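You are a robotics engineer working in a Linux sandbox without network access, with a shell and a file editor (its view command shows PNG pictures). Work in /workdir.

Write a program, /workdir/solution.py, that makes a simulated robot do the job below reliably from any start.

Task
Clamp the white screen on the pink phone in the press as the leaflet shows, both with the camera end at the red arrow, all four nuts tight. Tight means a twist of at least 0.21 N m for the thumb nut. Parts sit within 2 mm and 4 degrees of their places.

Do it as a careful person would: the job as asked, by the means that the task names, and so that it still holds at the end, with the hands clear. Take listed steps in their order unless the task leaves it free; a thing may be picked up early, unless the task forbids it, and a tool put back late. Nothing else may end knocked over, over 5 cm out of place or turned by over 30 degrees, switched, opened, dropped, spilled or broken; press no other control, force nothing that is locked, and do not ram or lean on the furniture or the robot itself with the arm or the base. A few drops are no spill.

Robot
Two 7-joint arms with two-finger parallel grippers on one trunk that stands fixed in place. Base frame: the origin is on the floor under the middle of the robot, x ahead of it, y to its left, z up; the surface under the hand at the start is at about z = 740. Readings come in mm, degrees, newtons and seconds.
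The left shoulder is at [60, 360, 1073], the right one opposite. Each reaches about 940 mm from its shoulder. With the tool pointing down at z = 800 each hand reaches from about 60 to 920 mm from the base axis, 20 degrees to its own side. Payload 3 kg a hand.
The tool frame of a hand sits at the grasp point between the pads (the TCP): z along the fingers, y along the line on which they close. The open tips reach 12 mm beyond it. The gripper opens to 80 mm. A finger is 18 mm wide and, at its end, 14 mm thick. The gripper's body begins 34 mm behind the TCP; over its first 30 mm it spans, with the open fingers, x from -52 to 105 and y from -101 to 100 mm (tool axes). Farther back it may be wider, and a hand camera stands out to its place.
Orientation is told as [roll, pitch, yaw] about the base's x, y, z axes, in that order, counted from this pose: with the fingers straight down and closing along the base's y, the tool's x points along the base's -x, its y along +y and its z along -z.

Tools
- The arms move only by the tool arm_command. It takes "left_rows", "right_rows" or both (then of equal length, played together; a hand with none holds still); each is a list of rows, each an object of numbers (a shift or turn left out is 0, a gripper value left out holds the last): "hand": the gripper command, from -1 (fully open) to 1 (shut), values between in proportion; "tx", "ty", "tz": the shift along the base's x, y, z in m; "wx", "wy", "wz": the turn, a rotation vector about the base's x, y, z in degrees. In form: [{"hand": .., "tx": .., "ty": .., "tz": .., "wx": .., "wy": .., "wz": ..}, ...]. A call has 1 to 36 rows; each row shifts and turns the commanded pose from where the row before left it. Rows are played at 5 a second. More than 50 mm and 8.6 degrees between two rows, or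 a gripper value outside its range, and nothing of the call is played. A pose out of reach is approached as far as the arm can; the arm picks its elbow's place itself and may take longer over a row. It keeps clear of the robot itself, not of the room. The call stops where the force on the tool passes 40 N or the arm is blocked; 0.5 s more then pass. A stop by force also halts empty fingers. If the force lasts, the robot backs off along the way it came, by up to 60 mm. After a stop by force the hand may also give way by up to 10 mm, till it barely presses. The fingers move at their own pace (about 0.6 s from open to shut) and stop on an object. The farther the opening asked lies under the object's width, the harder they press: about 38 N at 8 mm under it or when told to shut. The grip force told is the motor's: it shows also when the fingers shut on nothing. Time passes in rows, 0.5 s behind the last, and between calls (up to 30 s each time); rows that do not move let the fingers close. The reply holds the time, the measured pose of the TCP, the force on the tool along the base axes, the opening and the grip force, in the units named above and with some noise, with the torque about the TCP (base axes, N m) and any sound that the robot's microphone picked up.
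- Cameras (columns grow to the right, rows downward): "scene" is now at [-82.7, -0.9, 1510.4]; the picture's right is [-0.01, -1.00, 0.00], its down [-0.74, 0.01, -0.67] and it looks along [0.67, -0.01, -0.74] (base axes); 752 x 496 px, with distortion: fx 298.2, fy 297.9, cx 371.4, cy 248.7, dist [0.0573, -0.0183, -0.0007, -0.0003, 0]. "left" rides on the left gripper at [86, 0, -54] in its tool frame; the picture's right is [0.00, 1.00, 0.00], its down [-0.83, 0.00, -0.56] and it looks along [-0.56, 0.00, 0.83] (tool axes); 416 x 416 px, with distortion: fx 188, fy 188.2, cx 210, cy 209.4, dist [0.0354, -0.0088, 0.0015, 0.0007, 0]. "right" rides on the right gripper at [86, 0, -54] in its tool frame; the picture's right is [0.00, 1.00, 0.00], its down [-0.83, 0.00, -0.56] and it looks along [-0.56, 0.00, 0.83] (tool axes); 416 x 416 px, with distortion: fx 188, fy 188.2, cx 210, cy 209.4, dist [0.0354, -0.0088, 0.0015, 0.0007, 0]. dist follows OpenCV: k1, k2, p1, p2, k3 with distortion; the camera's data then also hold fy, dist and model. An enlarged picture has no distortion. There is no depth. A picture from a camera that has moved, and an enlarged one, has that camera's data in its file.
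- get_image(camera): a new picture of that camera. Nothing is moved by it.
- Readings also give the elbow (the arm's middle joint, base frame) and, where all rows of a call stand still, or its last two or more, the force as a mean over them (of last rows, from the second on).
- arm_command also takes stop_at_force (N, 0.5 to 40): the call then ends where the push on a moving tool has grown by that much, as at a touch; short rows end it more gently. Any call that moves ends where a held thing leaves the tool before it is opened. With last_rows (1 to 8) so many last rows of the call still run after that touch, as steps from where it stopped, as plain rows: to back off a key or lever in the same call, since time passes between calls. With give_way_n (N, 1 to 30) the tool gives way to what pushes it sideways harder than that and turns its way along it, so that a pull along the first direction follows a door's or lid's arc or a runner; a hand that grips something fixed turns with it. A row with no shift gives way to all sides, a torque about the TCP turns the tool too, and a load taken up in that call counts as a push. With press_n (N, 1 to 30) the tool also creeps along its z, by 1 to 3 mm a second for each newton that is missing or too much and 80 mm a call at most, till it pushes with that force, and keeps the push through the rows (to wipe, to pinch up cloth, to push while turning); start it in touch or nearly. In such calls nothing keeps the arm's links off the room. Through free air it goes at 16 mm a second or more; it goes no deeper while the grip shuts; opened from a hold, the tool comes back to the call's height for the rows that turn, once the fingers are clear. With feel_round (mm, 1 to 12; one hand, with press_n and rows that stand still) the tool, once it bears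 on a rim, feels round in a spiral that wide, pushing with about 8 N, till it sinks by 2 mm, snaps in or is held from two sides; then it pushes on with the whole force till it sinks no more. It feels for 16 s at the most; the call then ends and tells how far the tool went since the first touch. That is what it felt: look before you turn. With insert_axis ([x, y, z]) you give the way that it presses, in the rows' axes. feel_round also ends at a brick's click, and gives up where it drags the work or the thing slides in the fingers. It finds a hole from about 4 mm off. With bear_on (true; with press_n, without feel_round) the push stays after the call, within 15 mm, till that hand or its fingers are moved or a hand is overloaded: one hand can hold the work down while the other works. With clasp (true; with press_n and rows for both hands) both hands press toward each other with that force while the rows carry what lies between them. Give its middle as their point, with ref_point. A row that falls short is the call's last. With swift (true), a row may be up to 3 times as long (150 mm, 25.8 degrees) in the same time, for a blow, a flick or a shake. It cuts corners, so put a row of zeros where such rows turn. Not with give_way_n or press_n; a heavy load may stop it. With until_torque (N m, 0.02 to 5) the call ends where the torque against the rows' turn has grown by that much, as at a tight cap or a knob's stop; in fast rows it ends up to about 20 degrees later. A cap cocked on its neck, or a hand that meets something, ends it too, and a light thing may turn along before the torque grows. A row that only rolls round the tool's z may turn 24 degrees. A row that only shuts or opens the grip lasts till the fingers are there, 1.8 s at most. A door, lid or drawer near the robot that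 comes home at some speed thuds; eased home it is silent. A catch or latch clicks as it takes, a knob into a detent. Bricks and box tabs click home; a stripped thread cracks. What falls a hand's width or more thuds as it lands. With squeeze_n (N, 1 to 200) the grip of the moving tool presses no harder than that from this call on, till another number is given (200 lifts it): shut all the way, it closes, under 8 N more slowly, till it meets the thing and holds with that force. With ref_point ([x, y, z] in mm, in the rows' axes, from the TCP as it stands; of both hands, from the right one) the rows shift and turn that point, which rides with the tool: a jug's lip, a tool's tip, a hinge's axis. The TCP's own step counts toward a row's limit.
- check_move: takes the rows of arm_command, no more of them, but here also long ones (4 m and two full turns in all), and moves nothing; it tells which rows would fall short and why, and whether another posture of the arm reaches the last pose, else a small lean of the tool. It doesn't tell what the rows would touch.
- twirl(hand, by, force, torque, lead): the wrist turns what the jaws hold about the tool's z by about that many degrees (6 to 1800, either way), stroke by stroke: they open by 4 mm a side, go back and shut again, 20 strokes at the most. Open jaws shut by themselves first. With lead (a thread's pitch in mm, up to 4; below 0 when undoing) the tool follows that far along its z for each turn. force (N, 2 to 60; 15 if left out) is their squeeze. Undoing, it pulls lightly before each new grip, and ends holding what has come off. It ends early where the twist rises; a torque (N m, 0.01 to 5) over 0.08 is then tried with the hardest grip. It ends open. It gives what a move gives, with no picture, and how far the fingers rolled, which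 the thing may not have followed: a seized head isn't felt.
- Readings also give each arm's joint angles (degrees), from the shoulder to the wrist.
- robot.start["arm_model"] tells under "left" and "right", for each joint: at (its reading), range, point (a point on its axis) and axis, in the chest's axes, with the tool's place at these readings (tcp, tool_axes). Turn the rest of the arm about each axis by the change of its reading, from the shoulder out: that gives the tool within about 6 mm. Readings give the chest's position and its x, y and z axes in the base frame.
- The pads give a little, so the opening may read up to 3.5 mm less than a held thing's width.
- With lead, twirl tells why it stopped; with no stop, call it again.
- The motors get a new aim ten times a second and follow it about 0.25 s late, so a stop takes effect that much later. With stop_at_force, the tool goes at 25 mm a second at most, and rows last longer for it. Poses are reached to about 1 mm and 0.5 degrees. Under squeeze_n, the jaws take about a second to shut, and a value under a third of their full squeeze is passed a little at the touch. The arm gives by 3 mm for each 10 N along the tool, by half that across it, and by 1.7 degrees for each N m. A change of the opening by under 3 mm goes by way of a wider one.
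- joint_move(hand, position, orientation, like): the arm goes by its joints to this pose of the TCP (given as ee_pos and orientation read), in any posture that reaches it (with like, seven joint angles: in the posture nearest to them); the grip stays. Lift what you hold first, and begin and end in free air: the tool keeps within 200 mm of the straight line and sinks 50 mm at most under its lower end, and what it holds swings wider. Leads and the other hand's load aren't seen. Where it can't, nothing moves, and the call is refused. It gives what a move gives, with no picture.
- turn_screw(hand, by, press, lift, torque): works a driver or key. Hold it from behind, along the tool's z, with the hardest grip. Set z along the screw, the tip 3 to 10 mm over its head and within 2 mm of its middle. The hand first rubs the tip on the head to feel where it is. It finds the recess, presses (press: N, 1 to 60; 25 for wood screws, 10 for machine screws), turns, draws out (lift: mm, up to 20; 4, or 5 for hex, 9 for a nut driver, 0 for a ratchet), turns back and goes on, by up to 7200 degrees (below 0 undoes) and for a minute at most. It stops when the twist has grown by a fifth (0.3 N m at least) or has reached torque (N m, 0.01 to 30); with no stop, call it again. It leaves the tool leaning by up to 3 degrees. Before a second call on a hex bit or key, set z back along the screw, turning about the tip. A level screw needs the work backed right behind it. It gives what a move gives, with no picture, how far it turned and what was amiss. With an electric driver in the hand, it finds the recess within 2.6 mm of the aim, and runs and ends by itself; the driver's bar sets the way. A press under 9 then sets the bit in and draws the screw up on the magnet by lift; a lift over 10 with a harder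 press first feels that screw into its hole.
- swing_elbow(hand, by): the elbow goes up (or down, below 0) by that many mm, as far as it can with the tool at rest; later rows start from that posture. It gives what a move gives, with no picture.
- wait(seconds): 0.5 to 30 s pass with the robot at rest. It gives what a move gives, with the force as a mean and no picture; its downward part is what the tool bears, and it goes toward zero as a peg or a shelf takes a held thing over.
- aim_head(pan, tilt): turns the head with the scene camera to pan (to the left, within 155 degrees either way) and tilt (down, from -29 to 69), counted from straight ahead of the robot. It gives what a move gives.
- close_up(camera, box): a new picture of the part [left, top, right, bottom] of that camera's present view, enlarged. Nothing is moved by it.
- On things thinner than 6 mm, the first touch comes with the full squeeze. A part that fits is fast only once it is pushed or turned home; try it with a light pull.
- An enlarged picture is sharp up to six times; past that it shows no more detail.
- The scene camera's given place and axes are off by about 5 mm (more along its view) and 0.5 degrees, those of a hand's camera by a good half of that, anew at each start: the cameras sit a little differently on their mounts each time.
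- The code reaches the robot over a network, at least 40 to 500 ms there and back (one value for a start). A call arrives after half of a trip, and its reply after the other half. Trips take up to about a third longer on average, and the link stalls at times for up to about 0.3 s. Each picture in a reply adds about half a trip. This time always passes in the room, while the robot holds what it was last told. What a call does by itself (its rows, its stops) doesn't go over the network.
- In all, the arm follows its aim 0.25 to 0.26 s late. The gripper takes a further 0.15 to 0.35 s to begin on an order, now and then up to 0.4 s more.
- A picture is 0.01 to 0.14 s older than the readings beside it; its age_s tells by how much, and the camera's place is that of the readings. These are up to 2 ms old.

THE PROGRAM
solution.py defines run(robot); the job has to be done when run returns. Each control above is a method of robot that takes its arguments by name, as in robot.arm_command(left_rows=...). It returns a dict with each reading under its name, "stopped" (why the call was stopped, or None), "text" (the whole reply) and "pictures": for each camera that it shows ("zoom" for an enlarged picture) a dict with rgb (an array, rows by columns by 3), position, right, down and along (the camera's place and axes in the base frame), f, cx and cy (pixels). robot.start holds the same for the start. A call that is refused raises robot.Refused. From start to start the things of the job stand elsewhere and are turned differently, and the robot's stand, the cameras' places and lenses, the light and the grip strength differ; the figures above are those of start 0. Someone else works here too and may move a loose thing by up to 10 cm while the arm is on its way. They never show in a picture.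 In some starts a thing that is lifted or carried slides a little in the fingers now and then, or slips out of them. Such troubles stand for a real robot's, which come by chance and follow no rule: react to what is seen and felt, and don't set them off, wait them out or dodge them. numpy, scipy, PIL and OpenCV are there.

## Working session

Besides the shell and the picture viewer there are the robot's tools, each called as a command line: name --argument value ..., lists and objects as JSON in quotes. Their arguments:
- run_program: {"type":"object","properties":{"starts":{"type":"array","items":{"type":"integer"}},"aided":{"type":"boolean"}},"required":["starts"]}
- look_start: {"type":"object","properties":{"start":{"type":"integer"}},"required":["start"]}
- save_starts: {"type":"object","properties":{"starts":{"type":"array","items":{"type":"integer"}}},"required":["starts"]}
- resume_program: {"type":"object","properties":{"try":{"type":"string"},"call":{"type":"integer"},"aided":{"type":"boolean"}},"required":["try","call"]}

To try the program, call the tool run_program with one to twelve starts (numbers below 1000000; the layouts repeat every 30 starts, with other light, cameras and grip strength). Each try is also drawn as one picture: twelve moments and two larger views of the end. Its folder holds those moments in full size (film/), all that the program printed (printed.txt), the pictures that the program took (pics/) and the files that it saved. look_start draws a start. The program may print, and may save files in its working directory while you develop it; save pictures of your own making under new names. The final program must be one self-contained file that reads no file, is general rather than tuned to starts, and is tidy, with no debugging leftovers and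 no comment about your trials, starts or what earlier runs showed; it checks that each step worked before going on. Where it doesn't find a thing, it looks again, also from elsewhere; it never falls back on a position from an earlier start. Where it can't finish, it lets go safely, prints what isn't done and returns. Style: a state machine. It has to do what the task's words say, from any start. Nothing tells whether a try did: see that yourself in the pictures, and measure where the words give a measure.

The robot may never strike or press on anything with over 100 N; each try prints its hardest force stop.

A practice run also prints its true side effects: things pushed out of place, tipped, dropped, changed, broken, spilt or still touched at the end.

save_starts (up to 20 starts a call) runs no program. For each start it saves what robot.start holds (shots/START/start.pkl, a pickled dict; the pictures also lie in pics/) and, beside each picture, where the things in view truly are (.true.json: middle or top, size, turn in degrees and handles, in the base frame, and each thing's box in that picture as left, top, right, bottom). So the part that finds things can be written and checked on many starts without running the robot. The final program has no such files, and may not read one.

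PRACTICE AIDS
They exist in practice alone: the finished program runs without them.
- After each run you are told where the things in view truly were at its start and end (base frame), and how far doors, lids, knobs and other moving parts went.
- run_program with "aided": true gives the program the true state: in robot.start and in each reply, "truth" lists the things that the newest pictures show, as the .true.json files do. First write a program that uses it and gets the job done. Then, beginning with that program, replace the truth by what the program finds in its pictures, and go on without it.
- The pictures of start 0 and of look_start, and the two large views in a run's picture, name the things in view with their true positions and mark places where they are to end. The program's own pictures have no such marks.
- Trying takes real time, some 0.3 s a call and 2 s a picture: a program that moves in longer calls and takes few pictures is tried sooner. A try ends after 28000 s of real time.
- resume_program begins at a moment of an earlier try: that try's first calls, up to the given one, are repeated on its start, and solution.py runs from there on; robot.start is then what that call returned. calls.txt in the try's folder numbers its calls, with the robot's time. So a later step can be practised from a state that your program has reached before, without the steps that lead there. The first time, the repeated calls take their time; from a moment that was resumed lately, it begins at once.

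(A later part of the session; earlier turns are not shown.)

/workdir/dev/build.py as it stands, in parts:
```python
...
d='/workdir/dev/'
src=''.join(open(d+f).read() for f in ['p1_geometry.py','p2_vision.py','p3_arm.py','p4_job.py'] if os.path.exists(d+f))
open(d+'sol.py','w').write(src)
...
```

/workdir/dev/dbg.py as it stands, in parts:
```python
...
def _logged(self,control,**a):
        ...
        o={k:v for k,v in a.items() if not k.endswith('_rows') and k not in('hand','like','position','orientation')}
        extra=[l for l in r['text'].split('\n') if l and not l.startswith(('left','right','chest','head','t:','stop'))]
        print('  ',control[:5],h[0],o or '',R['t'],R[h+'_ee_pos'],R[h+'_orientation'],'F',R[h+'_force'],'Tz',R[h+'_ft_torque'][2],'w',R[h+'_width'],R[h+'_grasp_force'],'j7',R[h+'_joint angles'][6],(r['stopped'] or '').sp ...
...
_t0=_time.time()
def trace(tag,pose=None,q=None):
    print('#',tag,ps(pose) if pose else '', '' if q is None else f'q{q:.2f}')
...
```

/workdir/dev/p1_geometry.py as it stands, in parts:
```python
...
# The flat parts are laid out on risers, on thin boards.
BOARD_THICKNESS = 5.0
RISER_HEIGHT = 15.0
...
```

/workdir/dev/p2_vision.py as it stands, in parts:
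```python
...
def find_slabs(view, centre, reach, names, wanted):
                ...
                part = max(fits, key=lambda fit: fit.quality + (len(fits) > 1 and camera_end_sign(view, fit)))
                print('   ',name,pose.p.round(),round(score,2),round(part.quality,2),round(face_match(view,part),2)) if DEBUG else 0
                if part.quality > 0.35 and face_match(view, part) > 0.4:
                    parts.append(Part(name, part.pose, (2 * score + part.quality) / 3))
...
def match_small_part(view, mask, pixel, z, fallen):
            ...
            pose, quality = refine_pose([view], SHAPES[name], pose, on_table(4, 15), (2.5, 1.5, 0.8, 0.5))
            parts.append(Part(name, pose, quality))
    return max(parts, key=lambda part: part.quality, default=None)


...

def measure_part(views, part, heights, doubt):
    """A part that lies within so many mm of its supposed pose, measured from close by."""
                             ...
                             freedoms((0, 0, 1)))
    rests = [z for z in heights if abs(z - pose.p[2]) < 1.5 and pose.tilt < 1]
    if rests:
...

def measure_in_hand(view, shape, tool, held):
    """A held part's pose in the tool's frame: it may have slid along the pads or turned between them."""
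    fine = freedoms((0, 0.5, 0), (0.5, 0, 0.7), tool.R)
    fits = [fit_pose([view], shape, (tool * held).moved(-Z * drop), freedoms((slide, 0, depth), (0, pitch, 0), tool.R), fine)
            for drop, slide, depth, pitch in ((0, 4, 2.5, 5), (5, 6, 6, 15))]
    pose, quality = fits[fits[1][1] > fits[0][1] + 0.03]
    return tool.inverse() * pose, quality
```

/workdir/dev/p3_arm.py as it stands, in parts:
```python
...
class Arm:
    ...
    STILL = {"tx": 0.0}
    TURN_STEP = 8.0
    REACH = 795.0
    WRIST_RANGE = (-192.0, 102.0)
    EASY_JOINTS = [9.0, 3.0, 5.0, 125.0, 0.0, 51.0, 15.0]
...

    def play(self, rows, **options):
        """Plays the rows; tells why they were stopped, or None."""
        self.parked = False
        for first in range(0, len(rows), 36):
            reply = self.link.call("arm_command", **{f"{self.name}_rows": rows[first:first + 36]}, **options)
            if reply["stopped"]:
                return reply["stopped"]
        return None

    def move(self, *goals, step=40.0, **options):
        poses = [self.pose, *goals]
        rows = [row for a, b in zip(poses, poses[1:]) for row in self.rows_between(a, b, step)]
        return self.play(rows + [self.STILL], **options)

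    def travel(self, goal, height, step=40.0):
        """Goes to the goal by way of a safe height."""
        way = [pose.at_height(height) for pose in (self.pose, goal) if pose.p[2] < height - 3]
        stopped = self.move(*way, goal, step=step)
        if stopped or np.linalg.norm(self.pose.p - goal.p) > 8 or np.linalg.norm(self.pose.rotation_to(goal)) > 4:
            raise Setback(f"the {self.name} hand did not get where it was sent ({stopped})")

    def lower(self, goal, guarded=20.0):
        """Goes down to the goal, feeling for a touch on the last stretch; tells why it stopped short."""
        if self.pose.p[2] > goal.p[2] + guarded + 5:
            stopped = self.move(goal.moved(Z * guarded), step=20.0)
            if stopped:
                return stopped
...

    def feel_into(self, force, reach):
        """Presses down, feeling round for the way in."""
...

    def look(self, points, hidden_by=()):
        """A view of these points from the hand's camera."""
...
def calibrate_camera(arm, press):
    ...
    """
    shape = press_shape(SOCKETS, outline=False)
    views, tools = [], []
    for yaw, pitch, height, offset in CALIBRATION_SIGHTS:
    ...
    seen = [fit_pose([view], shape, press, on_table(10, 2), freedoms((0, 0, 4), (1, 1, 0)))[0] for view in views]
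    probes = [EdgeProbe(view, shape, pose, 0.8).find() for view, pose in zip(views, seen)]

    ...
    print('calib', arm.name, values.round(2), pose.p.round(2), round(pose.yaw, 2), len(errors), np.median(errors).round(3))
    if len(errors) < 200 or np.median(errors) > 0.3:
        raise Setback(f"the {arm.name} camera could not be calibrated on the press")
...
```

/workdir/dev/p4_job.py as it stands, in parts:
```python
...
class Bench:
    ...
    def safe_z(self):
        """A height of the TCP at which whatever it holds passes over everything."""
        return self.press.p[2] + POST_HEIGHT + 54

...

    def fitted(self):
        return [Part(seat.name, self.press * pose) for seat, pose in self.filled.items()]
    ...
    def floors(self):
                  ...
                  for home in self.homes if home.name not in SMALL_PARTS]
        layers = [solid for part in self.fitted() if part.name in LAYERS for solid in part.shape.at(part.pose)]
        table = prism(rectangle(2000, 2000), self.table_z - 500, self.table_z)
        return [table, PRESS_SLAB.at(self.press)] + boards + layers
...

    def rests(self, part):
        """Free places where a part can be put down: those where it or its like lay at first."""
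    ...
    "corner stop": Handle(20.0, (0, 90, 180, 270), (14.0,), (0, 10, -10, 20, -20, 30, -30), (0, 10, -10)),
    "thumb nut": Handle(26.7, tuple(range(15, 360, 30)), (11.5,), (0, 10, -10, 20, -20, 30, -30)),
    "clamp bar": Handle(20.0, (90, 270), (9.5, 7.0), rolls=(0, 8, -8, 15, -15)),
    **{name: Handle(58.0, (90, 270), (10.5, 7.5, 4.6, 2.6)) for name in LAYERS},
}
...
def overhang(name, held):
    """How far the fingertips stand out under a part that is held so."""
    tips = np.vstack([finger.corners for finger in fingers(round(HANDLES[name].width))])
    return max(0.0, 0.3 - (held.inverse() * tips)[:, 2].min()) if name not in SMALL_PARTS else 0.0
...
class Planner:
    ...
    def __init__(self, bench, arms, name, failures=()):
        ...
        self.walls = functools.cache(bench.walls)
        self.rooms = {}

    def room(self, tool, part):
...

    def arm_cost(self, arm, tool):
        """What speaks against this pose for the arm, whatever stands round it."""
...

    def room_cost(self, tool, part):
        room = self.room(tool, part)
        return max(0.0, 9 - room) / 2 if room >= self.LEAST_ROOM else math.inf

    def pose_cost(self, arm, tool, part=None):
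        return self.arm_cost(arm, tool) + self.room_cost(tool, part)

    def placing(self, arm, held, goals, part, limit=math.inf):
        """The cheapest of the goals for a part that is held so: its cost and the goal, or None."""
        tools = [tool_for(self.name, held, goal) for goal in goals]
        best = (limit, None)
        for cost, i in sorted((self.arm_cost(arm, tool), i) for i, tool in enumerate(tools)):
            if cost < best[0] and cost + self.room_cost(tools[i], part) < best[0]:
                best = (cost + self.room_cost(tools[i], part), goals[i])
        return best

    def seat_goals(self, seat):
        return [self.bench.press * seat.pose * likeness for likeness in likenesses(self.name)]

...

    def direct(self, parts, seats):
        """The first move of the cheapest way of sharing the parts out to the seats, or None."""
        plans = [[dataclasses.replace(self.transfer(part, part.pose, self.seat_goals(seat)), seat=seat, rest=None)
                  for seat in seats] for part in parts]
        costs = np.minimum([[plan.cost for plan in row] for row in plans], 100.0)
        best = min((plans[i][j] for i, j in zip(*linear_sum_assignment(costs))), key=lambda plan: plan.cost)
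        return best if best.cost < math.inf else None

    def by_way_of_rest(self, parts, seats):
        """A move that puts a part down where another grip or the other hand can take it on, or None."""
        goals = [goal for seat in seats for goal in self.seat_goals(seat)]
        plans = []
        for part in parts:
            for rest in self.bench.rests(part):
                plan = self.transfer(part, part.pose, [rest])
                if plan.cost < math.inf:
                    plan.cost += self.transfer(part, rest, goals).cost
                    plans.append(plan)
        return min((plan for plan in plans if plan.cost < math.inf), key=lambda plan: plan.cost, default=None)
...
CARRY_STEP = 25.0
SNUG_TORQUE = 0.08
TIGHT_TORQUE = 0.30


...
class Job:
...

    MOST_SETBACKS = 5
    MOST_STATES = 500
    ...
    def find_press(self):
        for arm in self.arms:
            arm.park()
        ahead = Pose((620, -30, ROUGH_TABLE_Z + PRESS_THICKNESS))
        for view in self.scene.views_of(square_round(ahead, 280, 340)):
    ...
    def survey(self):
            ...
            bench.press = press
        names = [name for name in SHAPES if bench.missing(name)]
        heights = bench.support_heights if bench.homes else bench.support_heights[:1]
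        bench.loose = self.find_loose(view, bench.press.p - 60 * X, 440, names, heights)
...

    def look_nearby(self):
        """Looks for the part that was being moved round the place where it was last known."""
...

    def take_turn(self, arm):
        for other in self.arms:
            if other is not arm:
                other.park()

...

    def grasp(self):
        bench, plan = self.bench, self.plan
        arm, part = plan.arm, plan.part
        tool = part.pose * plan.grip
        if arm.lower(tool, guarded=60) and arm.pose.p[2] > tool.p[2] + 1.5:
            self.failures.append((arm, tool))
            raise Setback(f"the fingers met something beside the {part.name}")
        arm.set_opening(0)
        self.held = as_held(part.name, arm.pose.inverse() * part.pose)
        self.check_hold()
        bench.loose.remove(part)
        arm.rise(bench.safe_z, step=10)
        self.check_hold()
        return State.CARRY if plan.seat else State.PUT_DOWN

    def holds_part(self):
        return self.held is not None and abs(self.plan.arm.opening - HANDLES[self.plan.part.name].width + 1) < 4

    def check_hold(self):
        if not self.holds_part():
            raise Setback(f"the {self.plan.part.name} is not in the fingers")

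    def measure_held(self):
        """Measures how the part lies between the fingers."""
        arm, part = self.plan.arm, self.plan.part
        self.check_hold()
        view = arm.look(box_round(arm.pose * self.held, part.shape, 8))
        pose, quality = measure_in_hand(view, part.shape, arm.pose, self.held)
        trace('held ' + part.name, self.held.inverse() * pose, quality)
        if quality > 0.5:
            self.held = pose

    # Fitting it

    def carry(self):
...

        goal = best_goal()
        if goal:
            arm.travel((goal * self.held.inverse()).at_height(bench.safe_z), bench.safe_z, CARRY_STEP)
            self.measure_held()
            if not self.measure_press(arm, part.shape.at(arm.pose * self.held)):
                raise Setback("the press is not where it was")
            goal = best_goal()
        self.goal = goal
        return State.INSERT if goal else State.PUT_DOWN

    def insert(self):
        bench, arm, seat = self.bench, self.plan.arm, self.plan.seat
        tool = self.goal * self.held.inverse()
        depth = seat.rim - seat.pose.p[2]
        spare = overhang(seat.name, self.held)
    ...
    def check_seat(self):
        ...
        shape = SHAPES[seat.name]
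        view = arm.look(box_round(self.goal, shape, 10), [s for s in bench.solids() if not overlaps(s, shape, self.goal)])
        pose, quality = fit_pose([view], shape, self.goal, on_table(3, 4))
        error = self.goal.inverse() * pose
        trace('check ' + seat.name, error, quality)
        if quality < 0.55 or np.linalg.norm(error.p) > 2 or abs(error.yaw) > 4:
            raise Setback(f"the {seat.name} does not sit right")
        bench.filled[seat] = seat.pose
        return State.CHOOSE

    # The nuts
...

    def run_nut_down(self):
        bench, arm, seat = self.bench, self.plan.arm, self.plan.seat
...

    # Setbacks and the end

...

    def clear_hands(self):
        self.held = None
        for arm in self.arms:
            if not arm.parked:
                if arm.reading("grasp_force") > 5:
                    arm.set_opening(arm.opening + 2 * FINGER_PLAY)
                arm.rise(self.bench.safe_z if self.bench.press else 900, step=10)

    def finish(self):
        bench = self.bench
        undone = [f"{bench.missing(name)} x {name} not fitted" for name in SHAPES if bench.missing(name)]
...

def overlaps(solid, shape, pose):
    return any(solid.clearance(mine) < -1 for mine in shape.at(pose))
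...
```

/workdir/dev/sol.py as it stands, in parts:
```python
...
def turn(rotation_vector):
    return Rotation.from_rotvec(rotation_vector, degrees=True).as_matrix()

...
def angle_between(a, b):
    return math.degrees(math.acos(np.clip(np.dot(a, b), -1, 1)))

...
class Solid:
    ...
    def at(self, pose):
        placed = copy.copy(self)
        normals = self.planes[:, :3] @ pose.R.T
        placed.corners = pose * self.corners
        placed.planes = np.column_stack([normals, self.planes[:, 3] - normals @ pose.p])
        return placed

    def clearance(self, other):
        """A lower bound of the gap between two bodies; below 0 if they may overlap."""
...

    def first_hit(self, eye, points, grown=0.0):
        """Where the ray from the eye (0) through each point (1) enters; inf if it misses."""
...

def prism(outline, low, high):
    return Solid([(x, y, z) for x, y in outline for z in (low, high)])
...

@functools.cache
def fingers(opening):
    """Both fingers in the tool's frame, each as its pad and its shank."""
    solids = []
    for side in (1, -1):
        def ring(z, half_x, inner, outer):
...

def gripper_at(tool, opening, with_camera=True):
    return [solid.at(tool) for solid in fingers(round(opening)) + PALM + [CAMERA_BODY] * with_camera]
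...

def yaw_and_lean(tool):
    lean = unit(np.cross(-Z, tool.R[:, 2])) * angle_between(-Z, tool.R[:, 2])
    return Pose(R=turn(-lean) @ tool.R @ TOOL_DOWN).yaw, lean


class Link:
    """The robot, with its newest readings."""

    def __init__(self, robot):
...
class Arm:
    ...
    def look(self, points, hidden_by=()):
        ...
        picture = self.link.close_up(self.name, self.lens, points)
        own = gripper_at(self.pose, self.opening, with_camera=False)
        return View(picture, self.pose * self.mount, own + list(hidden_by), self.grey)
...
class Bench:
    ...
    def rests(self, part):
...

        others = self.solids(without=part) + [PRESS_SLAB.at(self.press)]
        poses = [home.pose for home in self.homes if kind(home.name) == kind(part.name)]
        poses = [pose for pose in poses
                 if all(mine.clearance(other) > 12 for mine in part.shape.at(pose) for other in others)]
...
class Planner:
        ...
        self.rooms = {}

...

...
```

```bash
cd /workdir/dev
cat > e1.py <<'E'
from ed import *
f='p1_geometry.py'
sub(f,'BOARD_THICKNESS = 5.0','BOARD_THICKNESS = 8.0')

f='p2_vision.py'
sub(f,'DEBUG=0\n','')
sub(f,"                print('   ',name,pose.p.round(),round(score,2),round(part.quality,2),round(face_match(view,part),2)) if DEBUG else 0\n",'')
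sub(f,"""            parts.append(Part(name, pose, quality))
    return max(parts, key=lambda part: part.quality, default=None)
""","""            parts.append(Part(name, pose, quality))
    return max(parts, key=lambda part: part.quality - 0.12 * (part.pose.tilt > 45), default=None)
""")
between(f,'def measure_part(','    rests = [z','''def is_in_place(view, part):
    """Whether the scene camera still shows a part at its pose."""
    pose, quality = refine_pose([view], part.shape, part.pose, on_table(3, 2), (3, 1.5, 0.8, 0.5))
    return (quality > 0.45 and pose.gap_to(part.pose) < 5
            and (part.name in SMALL_PARTS or face_match(view, Part(part.name, pose)) > 0.4))


def measure_part(views, part, heights, doubt):
    """A part that lies within so many mm of its supposed pose, measured from close by."""
    turning = doubt * min(3.0, 50 / part.shape.radius)
    pose, quality = fit_pose(views, part.shape, part.pose, on_table(doubt, turning), freedoms((0, 0, 1)))
''')
between(f,'def measure_in_hand(',None,'''def measure_in_hand(view, shape, tool, held):
    """A held part's pose in the tool's frame: it may have slid along the pads or swung between them."""
    fine = freedoms((0, 0.5, 0), (0.5, 0, 0.7), tool.R)
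    best = fit_pose([view], shape, tool * held, freedoms((4, 0, 2.5), (0, 5, 0), tool.R), fine)
    for swing in (0, 25, -25, 50, -50):
        if swing == 0 or best[1] < 0.5:
            guess = tool * twisted(held, 8 * Z, np.append(5 * Z, swing * Y))
            fit = fit_pose([view], shape, guess, freedoms((6, 0, 6), (0, 15, 0), tool.R), fine)
            best = fit if fit[1] > best[1] + 0.03 else best
    return tool.inverse() * best[0], best[1]

''')

f='p3_arm.py'
between(f,'    def play(self','    def move(self','''    def play(self, rows, **options):
        """Plays the rows; tells why they were stopped, or None."""
        self.parked = False
        expected = self.pose.p
        for first in range(0, len(rows), 36):
            if np.linalg.norm(self.pose.p - expected) > 10:
                return "a row fell short"
            batch = rows[first:first + 36]
            stopped = self.link.call("arm_command", **{f"{self.name}_rows": batch}, **options)["stopped"]
            if stopped:
                return stopped
            expected = expected + [1000 * sum(row.get(axis, 0) for row in batch) for axis in ("tx", "ty", "tz")]
        return None

''')
between(f,'    def travel(self','    def lower(self','''    def travel(self, goal, height, step=40.0):
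        """Goes to the goal by way of a safe height."""
        for _ in range(2):
            way = [pose.at_height(height) for pose in (self.pose, goal) if pose.p[2] < height - 3]
            stopped = self.move(*way, goal, step=step)
            if stopped:
                break
            if np.linalg.norm(self.pose.p - goal.p) < 8 and np.linalg.norm(self.pose.rotation_to(goal)) < 4:
                return
        raise Setback(f"the {self.name} hand did not get where it was sent ({stopped or 'out of reach'})")

''')
between(f,'    def feel_into(self','    def look(self','''    def shut(self, squeeze=200):
        return self.play([{"hand": 1.0}] + [self.STILL] * 2, squeeze_n=squeeze)

    def grips(self, width):
        """Whether the fingers are shut on a thing of about this width."""
        if self.reading("grasp_force") < 5:
            self.play([self.STILL] * 4)
        return abs(self.opening + 1 - width) < 4 and self.reading("grasp_force") >= 5

    def feel_into(self, force, reach):
        """Presses down, feeling round for the way in."""
        self.play([self.STILL] * 10, press_n=force, feel_round=reach, insert_axis=[0, 0, -1])

    def screw(self, angle, step, sinking=0.0, **options):
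        """Turns the upright tool clockwise, as seen from above, by so many degrees a row."""
        count = max(1, math.ceil(abs(angle) / step))
        return self.play([{"wz": -angle / count, "tz": -sinking / count / 1000}] * count + [self.STILL], **options)

    def wind_up(self, angle):
        """Turns the upright tool back, if the wrist has no room to screw on by this angle."""
        low, high = self.WRIST_RANGE
        wrist = self.wrist_angle(self.pose)
        room = wrist - low if self.side > 0 else high - wrist
        if room < angle + 5:
            self.screw(room - angle - 6, self.ROLL_STEP)

    def park(self, height):
        """Goes aside, out of the other arm's way and out of the scene camera's sight of the work."""
        if not self.parked:
            rest = tool_pose(450, 460 * self.side, 1020, 0)
            self.travel(rest, height)
            self.link.call("joint_move", hand=self.name, position=rest.p.tolist(), orientation=[0, 0, 0],
                           like=self.EASY_JOINTS)
            self.parked = True

''')
sub(f,'    TURN_STEP = 8.0\n','    TURN_STEP = 8.0\n    ROLL_STEP = 23.5\n')
between(f,'    shape = press_shape(SOCKETS, outline=False)\n','    probes = [EdgeProbe(view, shape, pose, 0.8).find() for view, pose','''    views, tools, seen = [], [], []
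    for yaw, pitch, height, offset in CALIBRATION_SIGHTS:
        facing = Pose.level(*press.p, yaw * arm.side)
        tool = arm.within_reach(facing * tool_pose(offset, 0, height, 0, Y * pitch))
        arm.travel(tool, press.p[2] + 115)
        views.append(arm.look(square_round(press, 80, 45, margin=8 if views else 22)))
        tools.append(arm.pose)
        fits = [fit_pose(views[-1:], press_shape(SOCKETS), press.moved(Z * rise), on_table(20, 4),
                         freedoms((0, 0, 4), (1, 1, 0))) for rise in (0, 6, -6, 12, -12)]
        seen.append(max(fits, key=lambda fit: fit[1])[0])
        press = Pose.level(*seen[0].p, seen[0].yaw)
    shape = press_shape(SOCKETS, outline=False)
''')
sub(f,'len(errors) < 200','len(errors) < 300')

f='p4_job.py'
sub(f,'''        layers = [solid for part in self.fitted() if part.name in LAYERS for solid in part.shape.at(part.pose)]
''','''        layers = [prism(rectangle(62, 60), 0, part.shape.high[2]).at(part.pose)
                  for part in self.fitted() if part.name in LAYERS]
''')
sub(f,'''    def rests(self, part):''','''    def after(self, plans):
        """The bench as it will be once these plans are carried out."""
        later = copy.copy(self)
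        later.filled = {**self.filled, **{plan.seat: plan.seat.pose for plan in plans}}
        later.loose = [part for part in self.loose if all(part is not plan.part for plan in plans)]
        return later

    def rests(self, part):''')
sub(f,'''    "thumb nut": Handle(26.7, tuple(range(15, 360, 30)), (11.5,), (0, 10, -10, 20, -20, 30, -30)),
    "clamp bar": Handle(20.0, (90, 270), (9.5, 7.0), rolls=(0, 8, -8, 15, -15)),
    **{name: Handle(58.0, (90, 270), (10.5, 7.5, 4.6, 2.6)) for name in LAYERS},''','''    "thumb nut": Handle(26.7, tuple(range(15, 360, 30)), (11.5, 9.0), (0, 7, -7, 14, -14, 21, -21, 28, -28)),
    "clamp bar": Handle(20.0, (90, 270), (9.5, 7.0), rolls=(0, 8, -8, 15, -15)),
    **{name: Handle(58.0, (90, 270), (10.0, 8.0, 6.0, 4.4, 2.4)) for name in LAYERS},''')
sub(f,'fingers(round(HANDLES[name].width))','fingers(round(wide_opening(name)))')
between(f,'        self.rooms = {}\n','    def arm_cost(','''        self.room_costs = {}

''')
between(f,'    def room_cost(self','    def pose_cost(','''    def room_cost(self, tool, part):
        """What speaks against this pose for the things that stand round the gripper."""
        key = (part, *tool.p.round(1), *tool.R.round(2).flat)
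        if key not in self.room_costs:
            hand = gripper_at(tool, wide_opening(self.name))
            near = Solid(np.vstack([solid.corners for solid in hand]))

            def gap(solids):
                solids = [solid for solid in solids if near.clearance(solid) < 12]
                return min((mine.clearance(solid) for mine in hand for solid in solids), default=12.0)

            below = gap(self.floors)
            beside = gap(self.walls(part)) if below > -0.5 else 0.0
            self.room_costs[key] = (max(0.0, 9 - beside) / 2 + max(0.0, 1.8 - below)
                                    if beside >= self.LEAST_ROOM else math.inf)
        return self.room_costs[key]

''')
between(f,'    def direct(self','    def by_way_of_rest(','''    def direct(self, parts, seats):
        """The first move of the cheapest way of sharing the parts out to the seats, or None.

        A move that the other ones would make harder comes before them.
        """
        table = [[dataclasses.replace(self.transfer(part, part.pose, self.seat_goals(seat)), seat=seat, rest=None)
                  for seat in seats] for part in parts]
        costs = np.minimum([[plan.cost for plan in row] for row in table], 100.0)
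        plans = [table[i][j] for i, j in zip(*linear_sum_assignment(costs)) if table[i][j].cost < math.inf]

        def rank(plan):
            later = Planner(self.bench.after([other for other in plans if other is not plan]), self.arms, self.name)
            cost_later = later.transfer(plan.part, plan.part.pose, self.seat_goals(plan.seat)).cost
            return plan.cost - 3 * max(0.0, min(cost_later, 100.0) - plan.cost)

        return min(plans, key=rank, default=None)

''')
sub(f,'''SNUG_TORQUE = 0.08
TIGHT_TORQUE = 0.30
''','''STROKE = 280.0
SNUG_TORQUE = 0.13
TIGHT_TORQUE = 0.30
''')
sub(f,'MOST_SETBACKS = 5','MOST_SETBACKS = 8')
s=open(f).read()
s=s.replace('''        for arm in self.arms:
            arm.park()
''','''        self.take_turn(None)
''').replace('other.park()','other.park(self.bench.safe_z)')
open(f,'w').write(s)
sub(f,'''        return self.press.p[2] + POST_HEIGHT + 54''','''        return (self.press.p[2] if self.press else ROUGH_TABLE_Z + PRESS_THICKNESS) + POST_HEIGHT + 54''')
sub(f,'''    def take_turn(self, arm):
''','''    def take_turn(self, arm):
        """Parks every arm but this one."""
''')
between(f,'        names = [name for name in SHAPES if bench.missing(name)]\n','    def look_nearby(','''        bench.loose = [part for part in bench.loose if is_in_place(view, part)]
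        heights = bench.support_heights if bench.homes else bench.support_heights[:1]
        self.add_loose_parts(view, heights)
        if not bench.homes:
            bench.homes = [Part(part.name, part.pose) for part in bench.loose]
        return State.CHOOSE

    def add_loose_parts(self, view, heights):
        """Looks for the parts that are neither fitted nor known."""
        bench = self.bench
        known = bench.fitted() + bench.loose
        slabs = [name for name in FACES if bench.unknown(name)]
        parts = []
        for z in heights if slabs else ():
            parts += find_slabs(view, (bench.press.p - 60 * X) * (1, 1, 0) + z * Z, 440, slabs, bench.may_hold_parts)
        if any(bench.unknown(name) for name in SMALL_PARTS):
            small = [part for part in known if part.name in SMALL_PARTS]
            parts += find_small_parts(view, bench.table_z, bench.may_hold_parts, small, fallen=bool(bench.homes))
        for part in sorted(parts, key=lambda part: -part.quality):
            others = bench.loose + [other for other in known + self.ghosts if other.name == part.name]
            if bench.unknown(part.name) and all(part.gap_to(other) > 18 for other in others):
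                bench.loose.append(part)

''')
sub(f,'''    def fitted(self):''','''    def unknown(self, name):
        """How many parts of this name are neither fitted nor known to lie somewhere."""
        return max(0, self.missing(name) - sum(part.name == name for part in self.loose))

    def fitted(self):''')
between(f,'    def grasp(self):','    def check_hold(self','''    def grasp(self):
        bench, plan = self.bench, self.plan
        arm, part = plan.arm, plan.part
        tool = part.pose * plan.grip
        stopped = arm.lower(tool, guarded=60)
        if stopped and arm.pose.p[2] > tool.p[2] + 2:
            self.failures.append((arm, tool))
            raise Setback(f"the fingers met something beside the {part.name}")
        if stopped or arm.reading("force")[2] > 2:
            arm.move(arm.pose.moved(0.8 * Z))
        if arm.shut() or not arm.grips(HANDLES[part.name].width):
            self.failures.append((arm, tool))
            self.let_go()
            raise Setback(f"the fingers did not shut on the {part.name}")
        self.held = as_held(part.name, arm.pose.inverse() * part.pose)
        bench.loose.remove(part)
        arm.rise(bench.safe_z, step=10)
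        self.check_hold()
        return State.CARRY if plan.seat else State.PUT_DOWN

    def holds_part(self):
        return self.held is not None and self.plan.arm.grips(HANDLES[self.plan.part.name].width)

''')
between(f,'    def measure_held(self','    # Fitting it','''    def measure_held(self):
        """Measures how the part lies between the fingers; tells whether it was made out."""
        arm, part = self.plan.arm, self.plan.part
        self.check_hold()
        view = arm.look(box_round(arm.pose * self.held, part.shape, 10))
        pose, quality = measure_in_hand(view, part.shape, arm.pose, self.held)
        trace('held ' + part.name, self.held.inverse() * pose, quality)
        if quality > 0.5:
            self.held = pose
        return quality > 0.5

''')
between(f,'        goal = best_goal()\n        if goal:','        self.goal = goal\n','''        goal = best_goal()
        if goal:
            above = (goal * self.held.inverse()).at_height(bench.safe_z)
            for tool in (above, arm.within_reach(above.moved((-70, 0, 30))), above):
                arm.travel(tool, bench.safe_z, CARRY_STEP)
                if self.measure_held():
                    break
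            else:
                raise Setback(f"the {part.name} cannot be made out between the fingers")
            arm.travel(above, bench.safe_z, CARRY_STEP) if tool is not above else None
            if not self.measure_press(arm, part.shape.at(arm.pose * self.held)):
                raise Setback("the press is not where it was")
            goal = best_goal()
''')
sub(f,'''            arm.travel(above, bench.safe_z, CARRY_STEP) if tool is not above else None
''','''            if tool is not above:
                arm.travel(above, bench.safe_z, CARRY_STEP)
''')
between(f,'        view = arm.look(box_round(self.goal, shape, 10), [s for','        error = self.goal','''        others = [solid for solid in bench.solids() if all(solid.clearance(own) > -1 for own in shape.at(self.goal))]
        view = arm.look(box_round(self.goal, shape, 10), others)
        pose, quality = fit_pose([view], shape, self.goal, on_table(3, 4))
''')
sub(f,'''            raise Setback(f"the {seat.name} does not sit right")
''','''            raise Setback(f"the {seat.name} does not sit right")
        if seat.name in ("phone", "screen") and camera_end_sign(view, Part(seat.name, pose)) < 0:
            raise Setback(f"the camera end of the {seat.name} is not at the arrow")
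''')
between(f,'def overlaps(','def trace(','')
between(f,'    def run_nut_down(self','    # Setbacks and the end','''    def reach_round_nut(self, arm, seat, height):
        """Brings the open fingers down round a nut that is on its post."""
        bench = self.bench
        self.take_turn(arm)
        arm.set_opening(wide_opening("thumb nut"))
        above = tool_pose(*(bench.press * seat.pose.p)[:2], bench.safe_z, 0)
        arm.travel(above, bench.safe_z)
        if not self.measure_press(arm):
            raise Setback("the press is not where it was")
        if arm.lower(self.nut_tool(arm, seat, height), guarded=25):
            raise Setback("the fingers met something beside a nut")

    def run_nut_down(self):
        """Spins the nut down its post, stroke by stroke, until it bears on the bar."""
        bench, arm, seat = self.bench, self.plan.arm, self.plan.seat
        height = (self.plan.part.pose.p - bench.press * seat.pose.p)[2]
        arm.move(self.nut_tool(arm, seat, height), step=2, stop_at_force=7)
        for _ in range(16):
            sinking = min(THREAD_PITCH * STROKE / 360, max(0.0, height))
            arm.wind_up(STROKE)
            arm.shut(squeeze=15)
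            if not arm.grips(HANDLES["thumb nut"].width):
                break
            stopped = arm.screw(STROKE, arm.ROLL_STEP, sinking, until_torque=SNUG_TORQUE)
            arm.set_opening(wide_opening("thumb nut"))
            height -= sinking
            if stopped:
                height = self.measure_nut(arm, seat, height)
                if height is None:
                    break
                if height < 3:
                    bench.filled[seat] = seat.pose
                    arm.rise(bench.safe_z)
                    return State.CHOOSE
                arm.move(self.nut_tool(arm, seat, height), step=2, stop_at_force=7)
        raise Setback("a nut does not run down its post")

    def tighten(self):
        """Tightens the next nut, going crosswise."""
        bench = self.bench
        seats = [bench.steps[-1][i] for i in (0, 2, 1, 3) if bench.steps[-1][i] not in self.tight]
        if not seats:
            return State.FINISH
        tool = tool_pose(*(bench.press * seats[0].pose.p), 0)
        planner = Planner(bench, self.arms, "thumb nut")
        arm = min(self.arms, key=lambda arm: planner.arm_cost(arm, tool) + 1.5 * arm.parked)
        self.reach_round_nut(arm, seats[0], 0)
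        if not any(self.tightening_stroke(arm) for _ in range(8)):
            raise Setback("a nut does not get tight")
        height = self.measure_nut(arm, seats[0], 0)
        if height is not None and height > 4:
            raise Setback("a nut is stuck above the bar")
        arm.rise(bench.safe_z)
        self.tight.add(seats[0])
        return State.TIGHTEN

    def tightening_stroke(self, arm):
        """Takes up the slack and then turns in small steps; tells whether the twist has proved tight."""
        arm.wind_up(130)
        arm.shut()
        twists = []
        if arm.grips(HANDLES["thumb nut"].width) and arm.screw(90, 3, until_torque=SNUG_TORQUE):
            while len(twists) < 20 and sum(twist >= TIGHT_TORQUE for twist in twists) < 3:
                arm.screw(2, 2)
                twists.append(arm.reading("ft_torque")[2])
        trace(f'twists {twists}')
        arm.set_opening(wide_opening("thumb nut"))
        return sum(twist >= TIGHT_TORQUE for twist in twists) >= 3

''')
between(f,'    def clear_hands(self','    def finish(self','''    def clear_hands(self):
        """Lets go and lifts the hands clear of the work."""
        self.held = None
        for arm in self.arms:
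            if not arm.parked:
                if arm.reading("grasp_force") > 2:
                    arm.set_opening(arm.opening + 2 * FINGER_PLAY)
                arm.rise(self.bench.safe_z, step=10)

''')
E
python3 e1.py && python3 build.py dbg.py && sed -i "s/if l and not l.startswith(('left','right','chest','head','t:','stop'))\]/if l and (not l.startswith(('left','right','chest','head','t:','stop')) or 'short' in l)]/" dbg.py && python3 - <<'E'
import re
s=open('t_plan.py').read()
s=s.replace("b.loose=job.find_loose(v,b.press.p-60*X,440,list(SHAPES),b.support_heights[:1]);","job.add_loose_parts(v,b.support_heights[:1]);")
open('t_plan.py','w').write(s)
E
cat t_scene.py | head -20; python3 t_plan.py "range(10)"
```

```text
import sol,json,time,geo,sys
from sol import *
def truth(s):
    T={}
    for c in ['scene','left','right']:
        for t in json.load(open(f'/workdir/shots/{s}/pics/000_{c}.true.json'))['things']: T[(t['name'],tuple(t['centre']))]=t
    return list(T.values())
def draw(im,v,shape,pose,col):
    for so in shape.solids:
        for a,b,_,_ in so.edges:
            p=np.rint(v.project(pose*np.array([a,b]))*16).astype(int); cv2.line(im,tuple(p[0]),tuple(p[1]),col,1,cv2.LINE_AA,4)
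if __name__=='__main__':
  ims=[]
  sol.DEBUG=len(sys.argv)>2
  for s in eval(sys.argv[1]):
    pic=geo.load(f'007_start{s}')[1]; v=View(pic); T=truth(s); t0=time.time()
    c=v.on_plane(v.size/2,754)
    P=find_press(v,c,400,True); t1=time.time()
    L=find_leaflet(v,P); t2=time.time()
    parts=find_slabs(v,P.p+[-60,0,1],440,list(FACES),lambda p:(L.inverse()*p)[0]<0 and (abs(P.inverse()*p)[:2]>(95,65)).any()); t3=time.time()
Still running in the background as job /tmp/bash_jobs.1000/bb7cd843590a (pid 3928).
```

```bash
J=/tmp/bash_jobs.1000/bb7cd843590a; cat $J/rc 2>/dev/null; tail -n 14 $J/stdout | cut -c1-400; cat $J/stderr | tail -5; ps aux | grep t_plan | head -3
```

```text
    return list(T.values())
def draw(im,v,shape,pose,col):
    for so in shape.solids:
        for a,b,_,_ in so.edges:
            p=np.rint(v.project(pose*np.array([a,b]))*16).astype(int); cv2.line(im,tuple(p[0]),tuple(p[1]),col,1,cv2.LINE_AA,4)
if __name__=='__main__':
  ims=[]
  sol.DEBUG=len(sys.argv)>2
  for s in eval(sys.argv[1]):
    pic=geo.load(f'007_start{s}')[1]; v=View(pic); T=truth(s); t0=time.time()
    c=v.on_plane(v.size/2,754)
    P=find_press(v,c,400,True); t1=time.time()
    L=find_leaflet(v,P); t2=time.time()
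    parts=find_slabs(v,P.p+[-60,0,1],440,list(FACES),lambda p:(L.inverse()*p)[0]<0 and (abs(P.inverse()*p)[:2]>(95,65)).any()); t3=time.time()
agent     3966  0.0  0.0   4320  2608 ?        S    21:56   0:00 grep t_plan
```

```bash
kill -- -$(cat /tmp/bash_jobs.1000/bb7cd843590a/pid); cd /workdir/dev; timeout 280 python3 -u -m cProfile -o /tmp/prof t_plan.py "[0]"; python3 -c "
import pstats; pstats.Stats('/tmp/prof').sort_stats('cumtime').print_stats(28)" | cut -c1-150 | tail -34
```

```text
0 110 stop r0.7|stop r0.0|stop l0.7|stop l0.6|pad l4.0|phon l3.5|scre l3.8|pad l5.2|plat r5.2 L10|bar r3.9 L10|bar r5.9 L13|nut r1.8|nut r2.0|nut r2.9|nut r4.4
   Ordered by: cumulative time
   List reduced from 2779 to 28 due to restriction <28>

   ncalls  tottime  percall  cumtime  percall filename:lineno(function)
    533/1    0.015    0.000  131.802  131.802 {built-in method builtins.exec}
        1    0.007    0.007  131.802  131.802 t_plan.py:1(<module>)
       15    0.000    0.000  109.676    7.312 /workdir/dev/sol.py:1596(choose)
       15    0.011    0.001  109.409    7.294 /workdir/dev/sol.py:1366(direct)
       98    0.536    0.005  108.845    1.111 /workdir/dev/sol.py:1352(transfer)
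    19821    0.769    0.000   65.829    0.003 /workdir/dev/sol.py:1320(room_cost)
23251/19338    0.201    0.000   43.506    0.002 {built-in method builtins.min}
     3884    0.194    0.000   37.775    0.010 /workdir/dev/sol.py:1340(placing)
       28    0.003    0.000   35.606    1.272 /workdir/dev/sol.py:1376(rank)
     6505   11.022    0.002   34.538    0.005 /workdir/dev/sol.py:87(__init__)
    64720    0.633    0.000   32.028    0.000 /workdir/dev/sol.py:1311(arm_cost)
    10949    0.322    0.000   27.266    0.002 /workdir/dev/sol.py:1327(gap)
   621200    1.175    0.000   27.206    0.000 {built-in method builtins.max}
   104968    0.452    0.000   27.054    0.000 /workdir/dev/sol.py:919(wrist_angle)
   518439    0.733    0.000   26.481    0.000 /workdir/dev/sol.py:106(clearance)
   104986    3.092    0.000   25.952    0.000 /workdir/dev/sol.py:828(yaw_and_lean)
  1555317   12.771    0.000   24.736    0.000 /workdir/dev/sol.py:108(<genexpr>)
        1    0.000    0.000   19.670   19.670 /workdir/dev/sol.py:1516(add_loose_parts)
    64720    0.184    0.000   18.779    0.000 /workdir/dev/sol.py:926(reaches)
344104/170275    0.519    0.000   17.911    0.000 {built-in method builtins.sorted}
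    42004    0.103    0.000   17.582    0.000 /workdir/dev/sol.py:1344(<genexpr>)
        1    0.013    0.013   15.308   15.308 /workdir/dev/sol.py:603(find_slabs)
   296253    0.273    0.000   13.024    0.000 /workdir/dev/sol.py:1329(<genexpr>)
        1    3.827    3.827   11.186   11.186 /workdir/dev/sol.py:543(find_figures)
```

```bash
cd /workdir/dev; cat > e2.py <<'E'
from ed import *
f='p1_geometry.py'
sub(f,'''    return Rotation.from_rotvec(rotation_vector, degrees=True).as_matrix()''','''    return cv2.Rodrigues(np.radians(np.array(rotation_vector, float)))[0]''')
sub(f,'''math.acos(np.clip(np.dot(a, b), -1, 1))''','''math.acos(max(-1.0, min(1.0, np.dot(a, b))))''')
between(f,'    def clearance(self, other):','    def first_hit(','')
sub(f,'''def prism(outline''','''class Cluster:
    """Several solids, stacked so that their gaps to others can be worked out at once."""

    def __init__(self, solids):
        def stacked(arrays):
            most = max(len(array) for array in arrays)
            return np.array([np.resize(array, (most, array.shape[1])) for array in arrays])

        self.corners = stacked([solid.corners for solid in solids])
        self.planes = stacked([solid.planes for solid in solids])

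    at = Solid.at

    def gaps_across_faces(self, other):
        heights = self.planes[..., :3].reshape(-1, 3) @ other.corners.transpose(1, 2, 0)
        return (heights.min(axis=0).reshape(*self.planes.shape[:2], -1) + self.planes[..., 3:]).max(axis=1)

    def clearance(self, other):
        """A lower bound of the gap between two clusters; below 0 if they may overlap."""
        return np.maximum(self.gaps_across_faces(other), other.gaps_across_faces(self).T).min()


def prism(outline''')
sub(f,'''        normals = self.planes[:, :3] @ pose.R.T
        placed.corners = pose * self.corners
        placed.planes = np.column_stack([normals, self.planes[:, 3] - normals @ pose.p])
''','''        normals = self.planes[..., :3] @ pose.R.T
        placed.corners = pose * self.corners
        placed.planes = np.concatenate([normals, self.planes[..., 3:] - normals @ pose.p[:, None]], axis=-1)
''')
between(f,'def gripper_at(',None,'''@functools.cache
def gripper(opening):
    return Cluster(fingers(opening) + PALM + [CAMERA_BODY])

''')
f='p3_arm.py'
sub(f,"own = gripper_at(self.pose, self.opening, with_camera=False)","own = [solid.at(self.pose) for solid in fingers(round(self.opening)) + PALM]")
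between(f,'def yaw_and_lean(','class Link','''def yaw_and_lean(tool):
    (xx, yx, zx), (xy, yy, zy), (_, _, zz) = tool.R.tolist()
    level = max(math.hypot(zx, zy), 1e-9)
    lean = np.array([zy, -zx, 0.0]) * (math.degrees(math.atan2(level, -zz)) / level)
    return math.degrees(math.atan2(-xy - yx, yy - xx)), lean


''')
f='p4_job.py'
sub(f,'''        others = self.solids(without=part) + [PRESS_SLAB.at(self.press)]
''','''        others = Cluster(self.solids(without=part) + [PRESS_SLAB.at(self.press)])
''')
sub(f,'''        poses = [pose for pose in poses
                 if all(mine.clearance(other) > 12 for mine in part.shape.at(pose) for other in others)]
''','''        poses = [pose for pose in poses if Cluster(part.shape.at(pose)).clearance(others) > 12]
''')
sub(f,'''        self.floors = bench.floors()
        self.walls = functools.cache(bench.walls)
        self.room_costs = {}
''','''        self.gripper = gripper(round(wide_opening(name)))
        self.floors = Cluster(bench.floors())
        self.walls = functools.cache(lambda part: Cluster(bench.walls(without=part)))
''')
between(f,'        key = (part, *tool.p','    def pose_cost(','''        hand = self.gripper.at(tool)
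        below = hand.clearance(self.floors)
        beside = hand.clearance(self.walls(part)) if below > -0.5 else 0.0
        return max(0.0, 9 - beside) / 2 + max(0.0, 1.8 - below) if beside >= self.LEAST_ROOM else math.inf

''')
sub(f,'''            if cost < best[0] and cost + self.room_cost(tools[i], part) < best[0]:
                best = (cost + self.room_cost(tools[i], part), goals[i])
''','''            if cost < best[0] and (cost := cost + self.room_cost(tools[i], part)) < best[0]:
                best = (cost, goals[i])
''')
sub(f,'''            if cost < best.cost and cost + self.room_cost(tool, part) < best.cost:
                cost += self.room_cost(tool, part)
''','''            if cost < best.cost and (cost := cost + self.room_cost(tool, part)) < best.cost:
''')
sub(f,'''        others = [solid for solid in bench.solids() if all(solid.clearance(own) > -1 for own in shape.at(self.goal))]
''','''        own = Cluster(shape.at(self.goal))
        others = [solid for solid in bench.solids() if Cluster([solid]).clearance(own) > -1]
''')
sub('tv.py',"gripper_at(t,s['width'] or 80,False)","[so.at(t) for so in fingers(round(s['width'] or 80))+PALM]")
E
python3 e2.py; grep -n "gripper_at" p*.py; python3 build.py dbg.py; python3 - <<'E'
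import sys; sys.path.insert(0,'.')
from sol import *
t=tool_pose(1,2,3,137,(12,-20,0)); print(yaw_and_lean(t), yaw_and_lean(tool_pose(0,0,0,-100)))
a=Cluster([prism(rectangle(1,1),0,1),prism(circle(1,10,0),0,1)]); b=Cluster([prism(rectangle(1,1,x=5),0,1),prism(rectangle(1,1,x=50),0,1),prism(rectangle(1,1,x=13.5),0,1)]); print(a.clearance(b), a.at(Pose.level(0,0,4,30)).clearance(b))
E
timeout 500 python3 -u t_plan.py "range(10)"
```

```text
(137.0, array([ 12., -20.,   0.])) (-100.0, array([ 0., -0.,  0.]))
1.5 3.0
0 21 stop r0.7|stop r0.0|stop l0.7|stop l0.6|pad l4.0|phon l3.5|scre l3.8|pad l5.2|plat r5.2 L10|bar r3.9 L10|bar r5.9 L13|nut r1.8|nut r1.8|nut r3.2|nut r4.4
1 16 stop l0.7|stop l0.0|stop r0.7|stop r0.3|pad l4.1|phon l2.9|scre l3.2|pad l3.5|plat r4.9 L10|bar r3.9 L10|bar r7.4 L18|nut r1.8|nut r1.8|nut r2.6|nut r6.4 L14
2 24 stop l0.7|stop l0.8|stop r1.2|stop r1.8 L10|pad l4.9|phon l3.7|scre l4.0|pad r4.3|plat r2.7|bar r2.8|bar r4.4|nut r1.8|nut r1.8|nut r3.4|nut l5.5 L7
3 15 stop r0.7|stop l0.8|stop l1.5|stop r5.1 L14|pad l4.1|phon l2.9|scre l3.2|pad l3.3|plat l4.7|bar r4.3 L10|bar r3.9 L10|nut r1.8|nut r1.8|nut r2.2|nut l2.5
4 17 stop r1.0|stop r0.8|stop l1.8|stop l1.6 L10|pad l3.4|phon l2.9|scre l3.2|pad l2.6|plat l1.8|bar r4.4 L10|bar r5.5 L10|nut r1.8|nut r1.8|nut r2.1|nut r2.8
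5 13 stop l0.7|stop l1.1|stop r3.3 L10|stop r4.2 L10|pad r3.4|phon r2.9|scre r3.2|pad r3.1|plat r2.2|bar r2.5|bar r2.5|nut r1.8|nut r1.8|nut r1.8|nut r4.9
6 10 stop r0.7|stop l0.7|stop l0.6|stop l4.5|pad l3.8|phon l3.3|scre l3.5|pad r4.1|plat r2.5|bar r2.7|bar r2.8|nut r4.7 L7|nut r1.8|nut r1.8|nut l2.8
7 11 stop l0.7|stop r1.2|stop r0.0|stop l2.2 L10|pad l3.7|phon l3.2|scre l3.4|pad r3.8|plat r2.3|bar r2.6|bar r3.8 L8|nut r1.8|nut r1.8|nut r1.8|nut r1.8
8 12 stop r0.7|stop r1.0|stop r2.0|stop l2.1|pad r4.7|phon r3.4|scre l5.5|pad r4.0|plat r2.4|bar r2.7|bar r5.0 L15|nut r1.8|nut r1.8|nut r3.1|nut r5.2
9 12 stop r0.7|stop r0.0|stop l0.7|stop l0.7|pad l3.4|phon l2.9|scre l3.2|pad l4.5|plat r4.7 L10|bar r3.0|bar r3.6|nut r1.8|nut r1.8|nut r1.8|nut r1.9
```

```bash
cd /workdir/dev; python3 build.py dbg.py; python3 -m pyflakes ../solution.py 2>/dev/null | head
```

```text
(no output)
```

run_program --starts '[3,4]'

```text
start 3: the program ran to its end; ended at 1210 s after 569 calls; force stops 0; side effects: none; picture: runs/023_start3/film.png
truly, at the start (base frame, mm): corner stop middle [417.0, -52.0, 755.0], turned 21.0 degrees; corner stop middle [771.0, 26.0, 755.0], turned 164.0 degrees; corner stop middle [422.0, -197.0, 755.0], turned -12.0 degrees; corner stop middle [441.0, 111.0, 755.0], turned 175.0 degrees; black rubber pad middle [495.0, 228.0, 757.0], turned -89.0 degrees; pink phone body middle [595.0, 229.0, 759.0], turned -89.0 degrees; white phone screen middle [695.0, 230.0, 756.0], turned -89.0 degrees; red rubber pad middle [524.0, -190.0, 757.0], turned -89.0 degrees; pressure plate middle [619.0, -189.0, 760.0], turned -89.0 degrees; clamp bar middle [694.0, -188.0, 760.0], turned -89.0 degrees; clamp bar middle [749.0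, -188.0, 760.0], turned -89.0 degrees; thumb nut middle [517.0, 114.0, 747.0], turned -153.0 degrees; thumb nut middle [536.0, 58.0, 747.0], turned -80.0 degrees; thumb nut middle [503.0, 11.0, 747.0], turned -82.0 degrees; thumb nut middle [531.0, -74.0, 747.0], turned -100.0 degrees; press parts board middle [624.0, -189.0, 747.0], turned -89.0 degrees
truly, at the end (base frame, mm): corner stop middle [634.0, 95.0, 764.0], turned 90.0 degrees; corner stop middle [696.0, -34.0, 764.0], turned -90.0 degrees; corner stop middle [696.0, 94.0, 764.0], turned 0.0 degrees; corner stop middle [633.0, -34.0, 764.0], turned -180.0 degrees; black rubber pad middle [665.0, 31.0, 756.0], turned -90.0 degrees; pink phone body middle [665.0, 31.0, 763.0], turned -90.0 degrees; white phone screen middle [664.0, 30.0, 768.0], turned -90.0 degrees; red rubber pad middle [665.0, 30.0, 772.0], turned -90.0 degrees; pressure plate middle [664.0, 30.0, 779.0], turned -90.0 degrees; clamp bar middle [665.0, 61.0, 790.0], turned -1.0 degrees; clamp bar middle [664.0, 0.0, 790.0], turned 180.0 degrees; thumb nut middle [713.0, 0.0, 802.0], turned 29.0 degrees; thumb nut middle [713.0, 60.0, 802.0], turned -81.0 degrees; thumb nut middle [617.0, 0.0, 802.0], turned -142.0 degrees; thumb nut middle [617.0, 60.0, 802.0], turned -74.0 degrees; orange staff t-shirt middle [687.0, -437.0, 765.0]

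start 4: the program ran to its end; ended at 1169 s after 562 calls; force stops 0; side effects: none; picture: runs/023_start4/film.png
truly, at the start (base frame, mm): corner stop middle [725.0, 116.0, 755.0], turned -37.0 degrees; corner stop middle [466.0, 125.0, 755.0], turned 154.0 degrees; corner stop middle [418.0, 115.0, 755.0], turned 89.0 degrees; corner stop middle [376.0, -33.0, 755.0], turned 71.0 degrees; black rubber pad middle [440.0, 235.0, 757.0], turned -90.0 degrees; pink phone body middle [540.0, 235.0, 759.0], turned -90.0 degrees; white phone screen middle [640.0, 235.0, 756.0], turned -90.0 degrees; red rubber pad middle [477.0, -165.0, 757.0], turned -93.0 degrees; pressure plate middle [572.0, -169.0, 760.0], turned -93.0 degrees; clamp bar middle [647.0, -173.0, 760.0], turned -93.0 degrees; clamp bar middle [702.0, -175.0, 760.0], turned -93.0 degrees; thumb nut middle [514.0, 119.0, 747.0], turned 11.0 degrees; thumb nut middle [441.0, 63.0, 747.0], turned -89.0 degrees; thumb nut middle [496.0, 18.0, 747.0], turned -110.0 degrees; thumb nut middle [423.0, -49.0, 747.0], turned 165.0 degrees; press parts board middle [577.0, -169.0, 747.0], turned -93.0 degrees
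truly, at the end (base frame, mm): corner stop middle [645.0, -35.0, 764.0], turned -90.0 degrees; corner stop middle [584.0, 94.0, 764.0], turned 89.0 degrees; corner stop middle [583.0, -35.0, 764.0], turned 180.0 degrees; corner stop middle [646.0, 93.0, 764.0], turned 0.0 degrees; black rubber pad middle [615.0, 30.0, 756.0], turned -90.0 degrees; pink phone body middle [614.0, 29.0, 763.0], turned -90.0 degrees; white phone screen middle [614.0, 29.0, 768.0], turned -90.0 degrees; red rubber pad middle [614.0, 30.0, 772.0], turned -90.0 degrees; pressure plate middle [614.0, 29.0, 779.0], turned -90.0 degrees; clamp bar middle [614.0, 59.0, 790.0], turned 180.0 degrees; clamp bar middle [613.0, 0.0, 790.0], turned 180.0 degrees; thumb nut middle [662.0, -1.0, 802.0], turned -14.0 degrees; thumb nut middle [566.0, 0.0, 802.0], turned -138.0 degrees; thumb nut middle [567.0, 60.0, 802.0], turned -140.0 degrees; thumb nut middle [663.0, 59.0, 802.0], turned 65.0 degrees; orange staff t-shirt middle [637.0, -437.0, 765.0]
```

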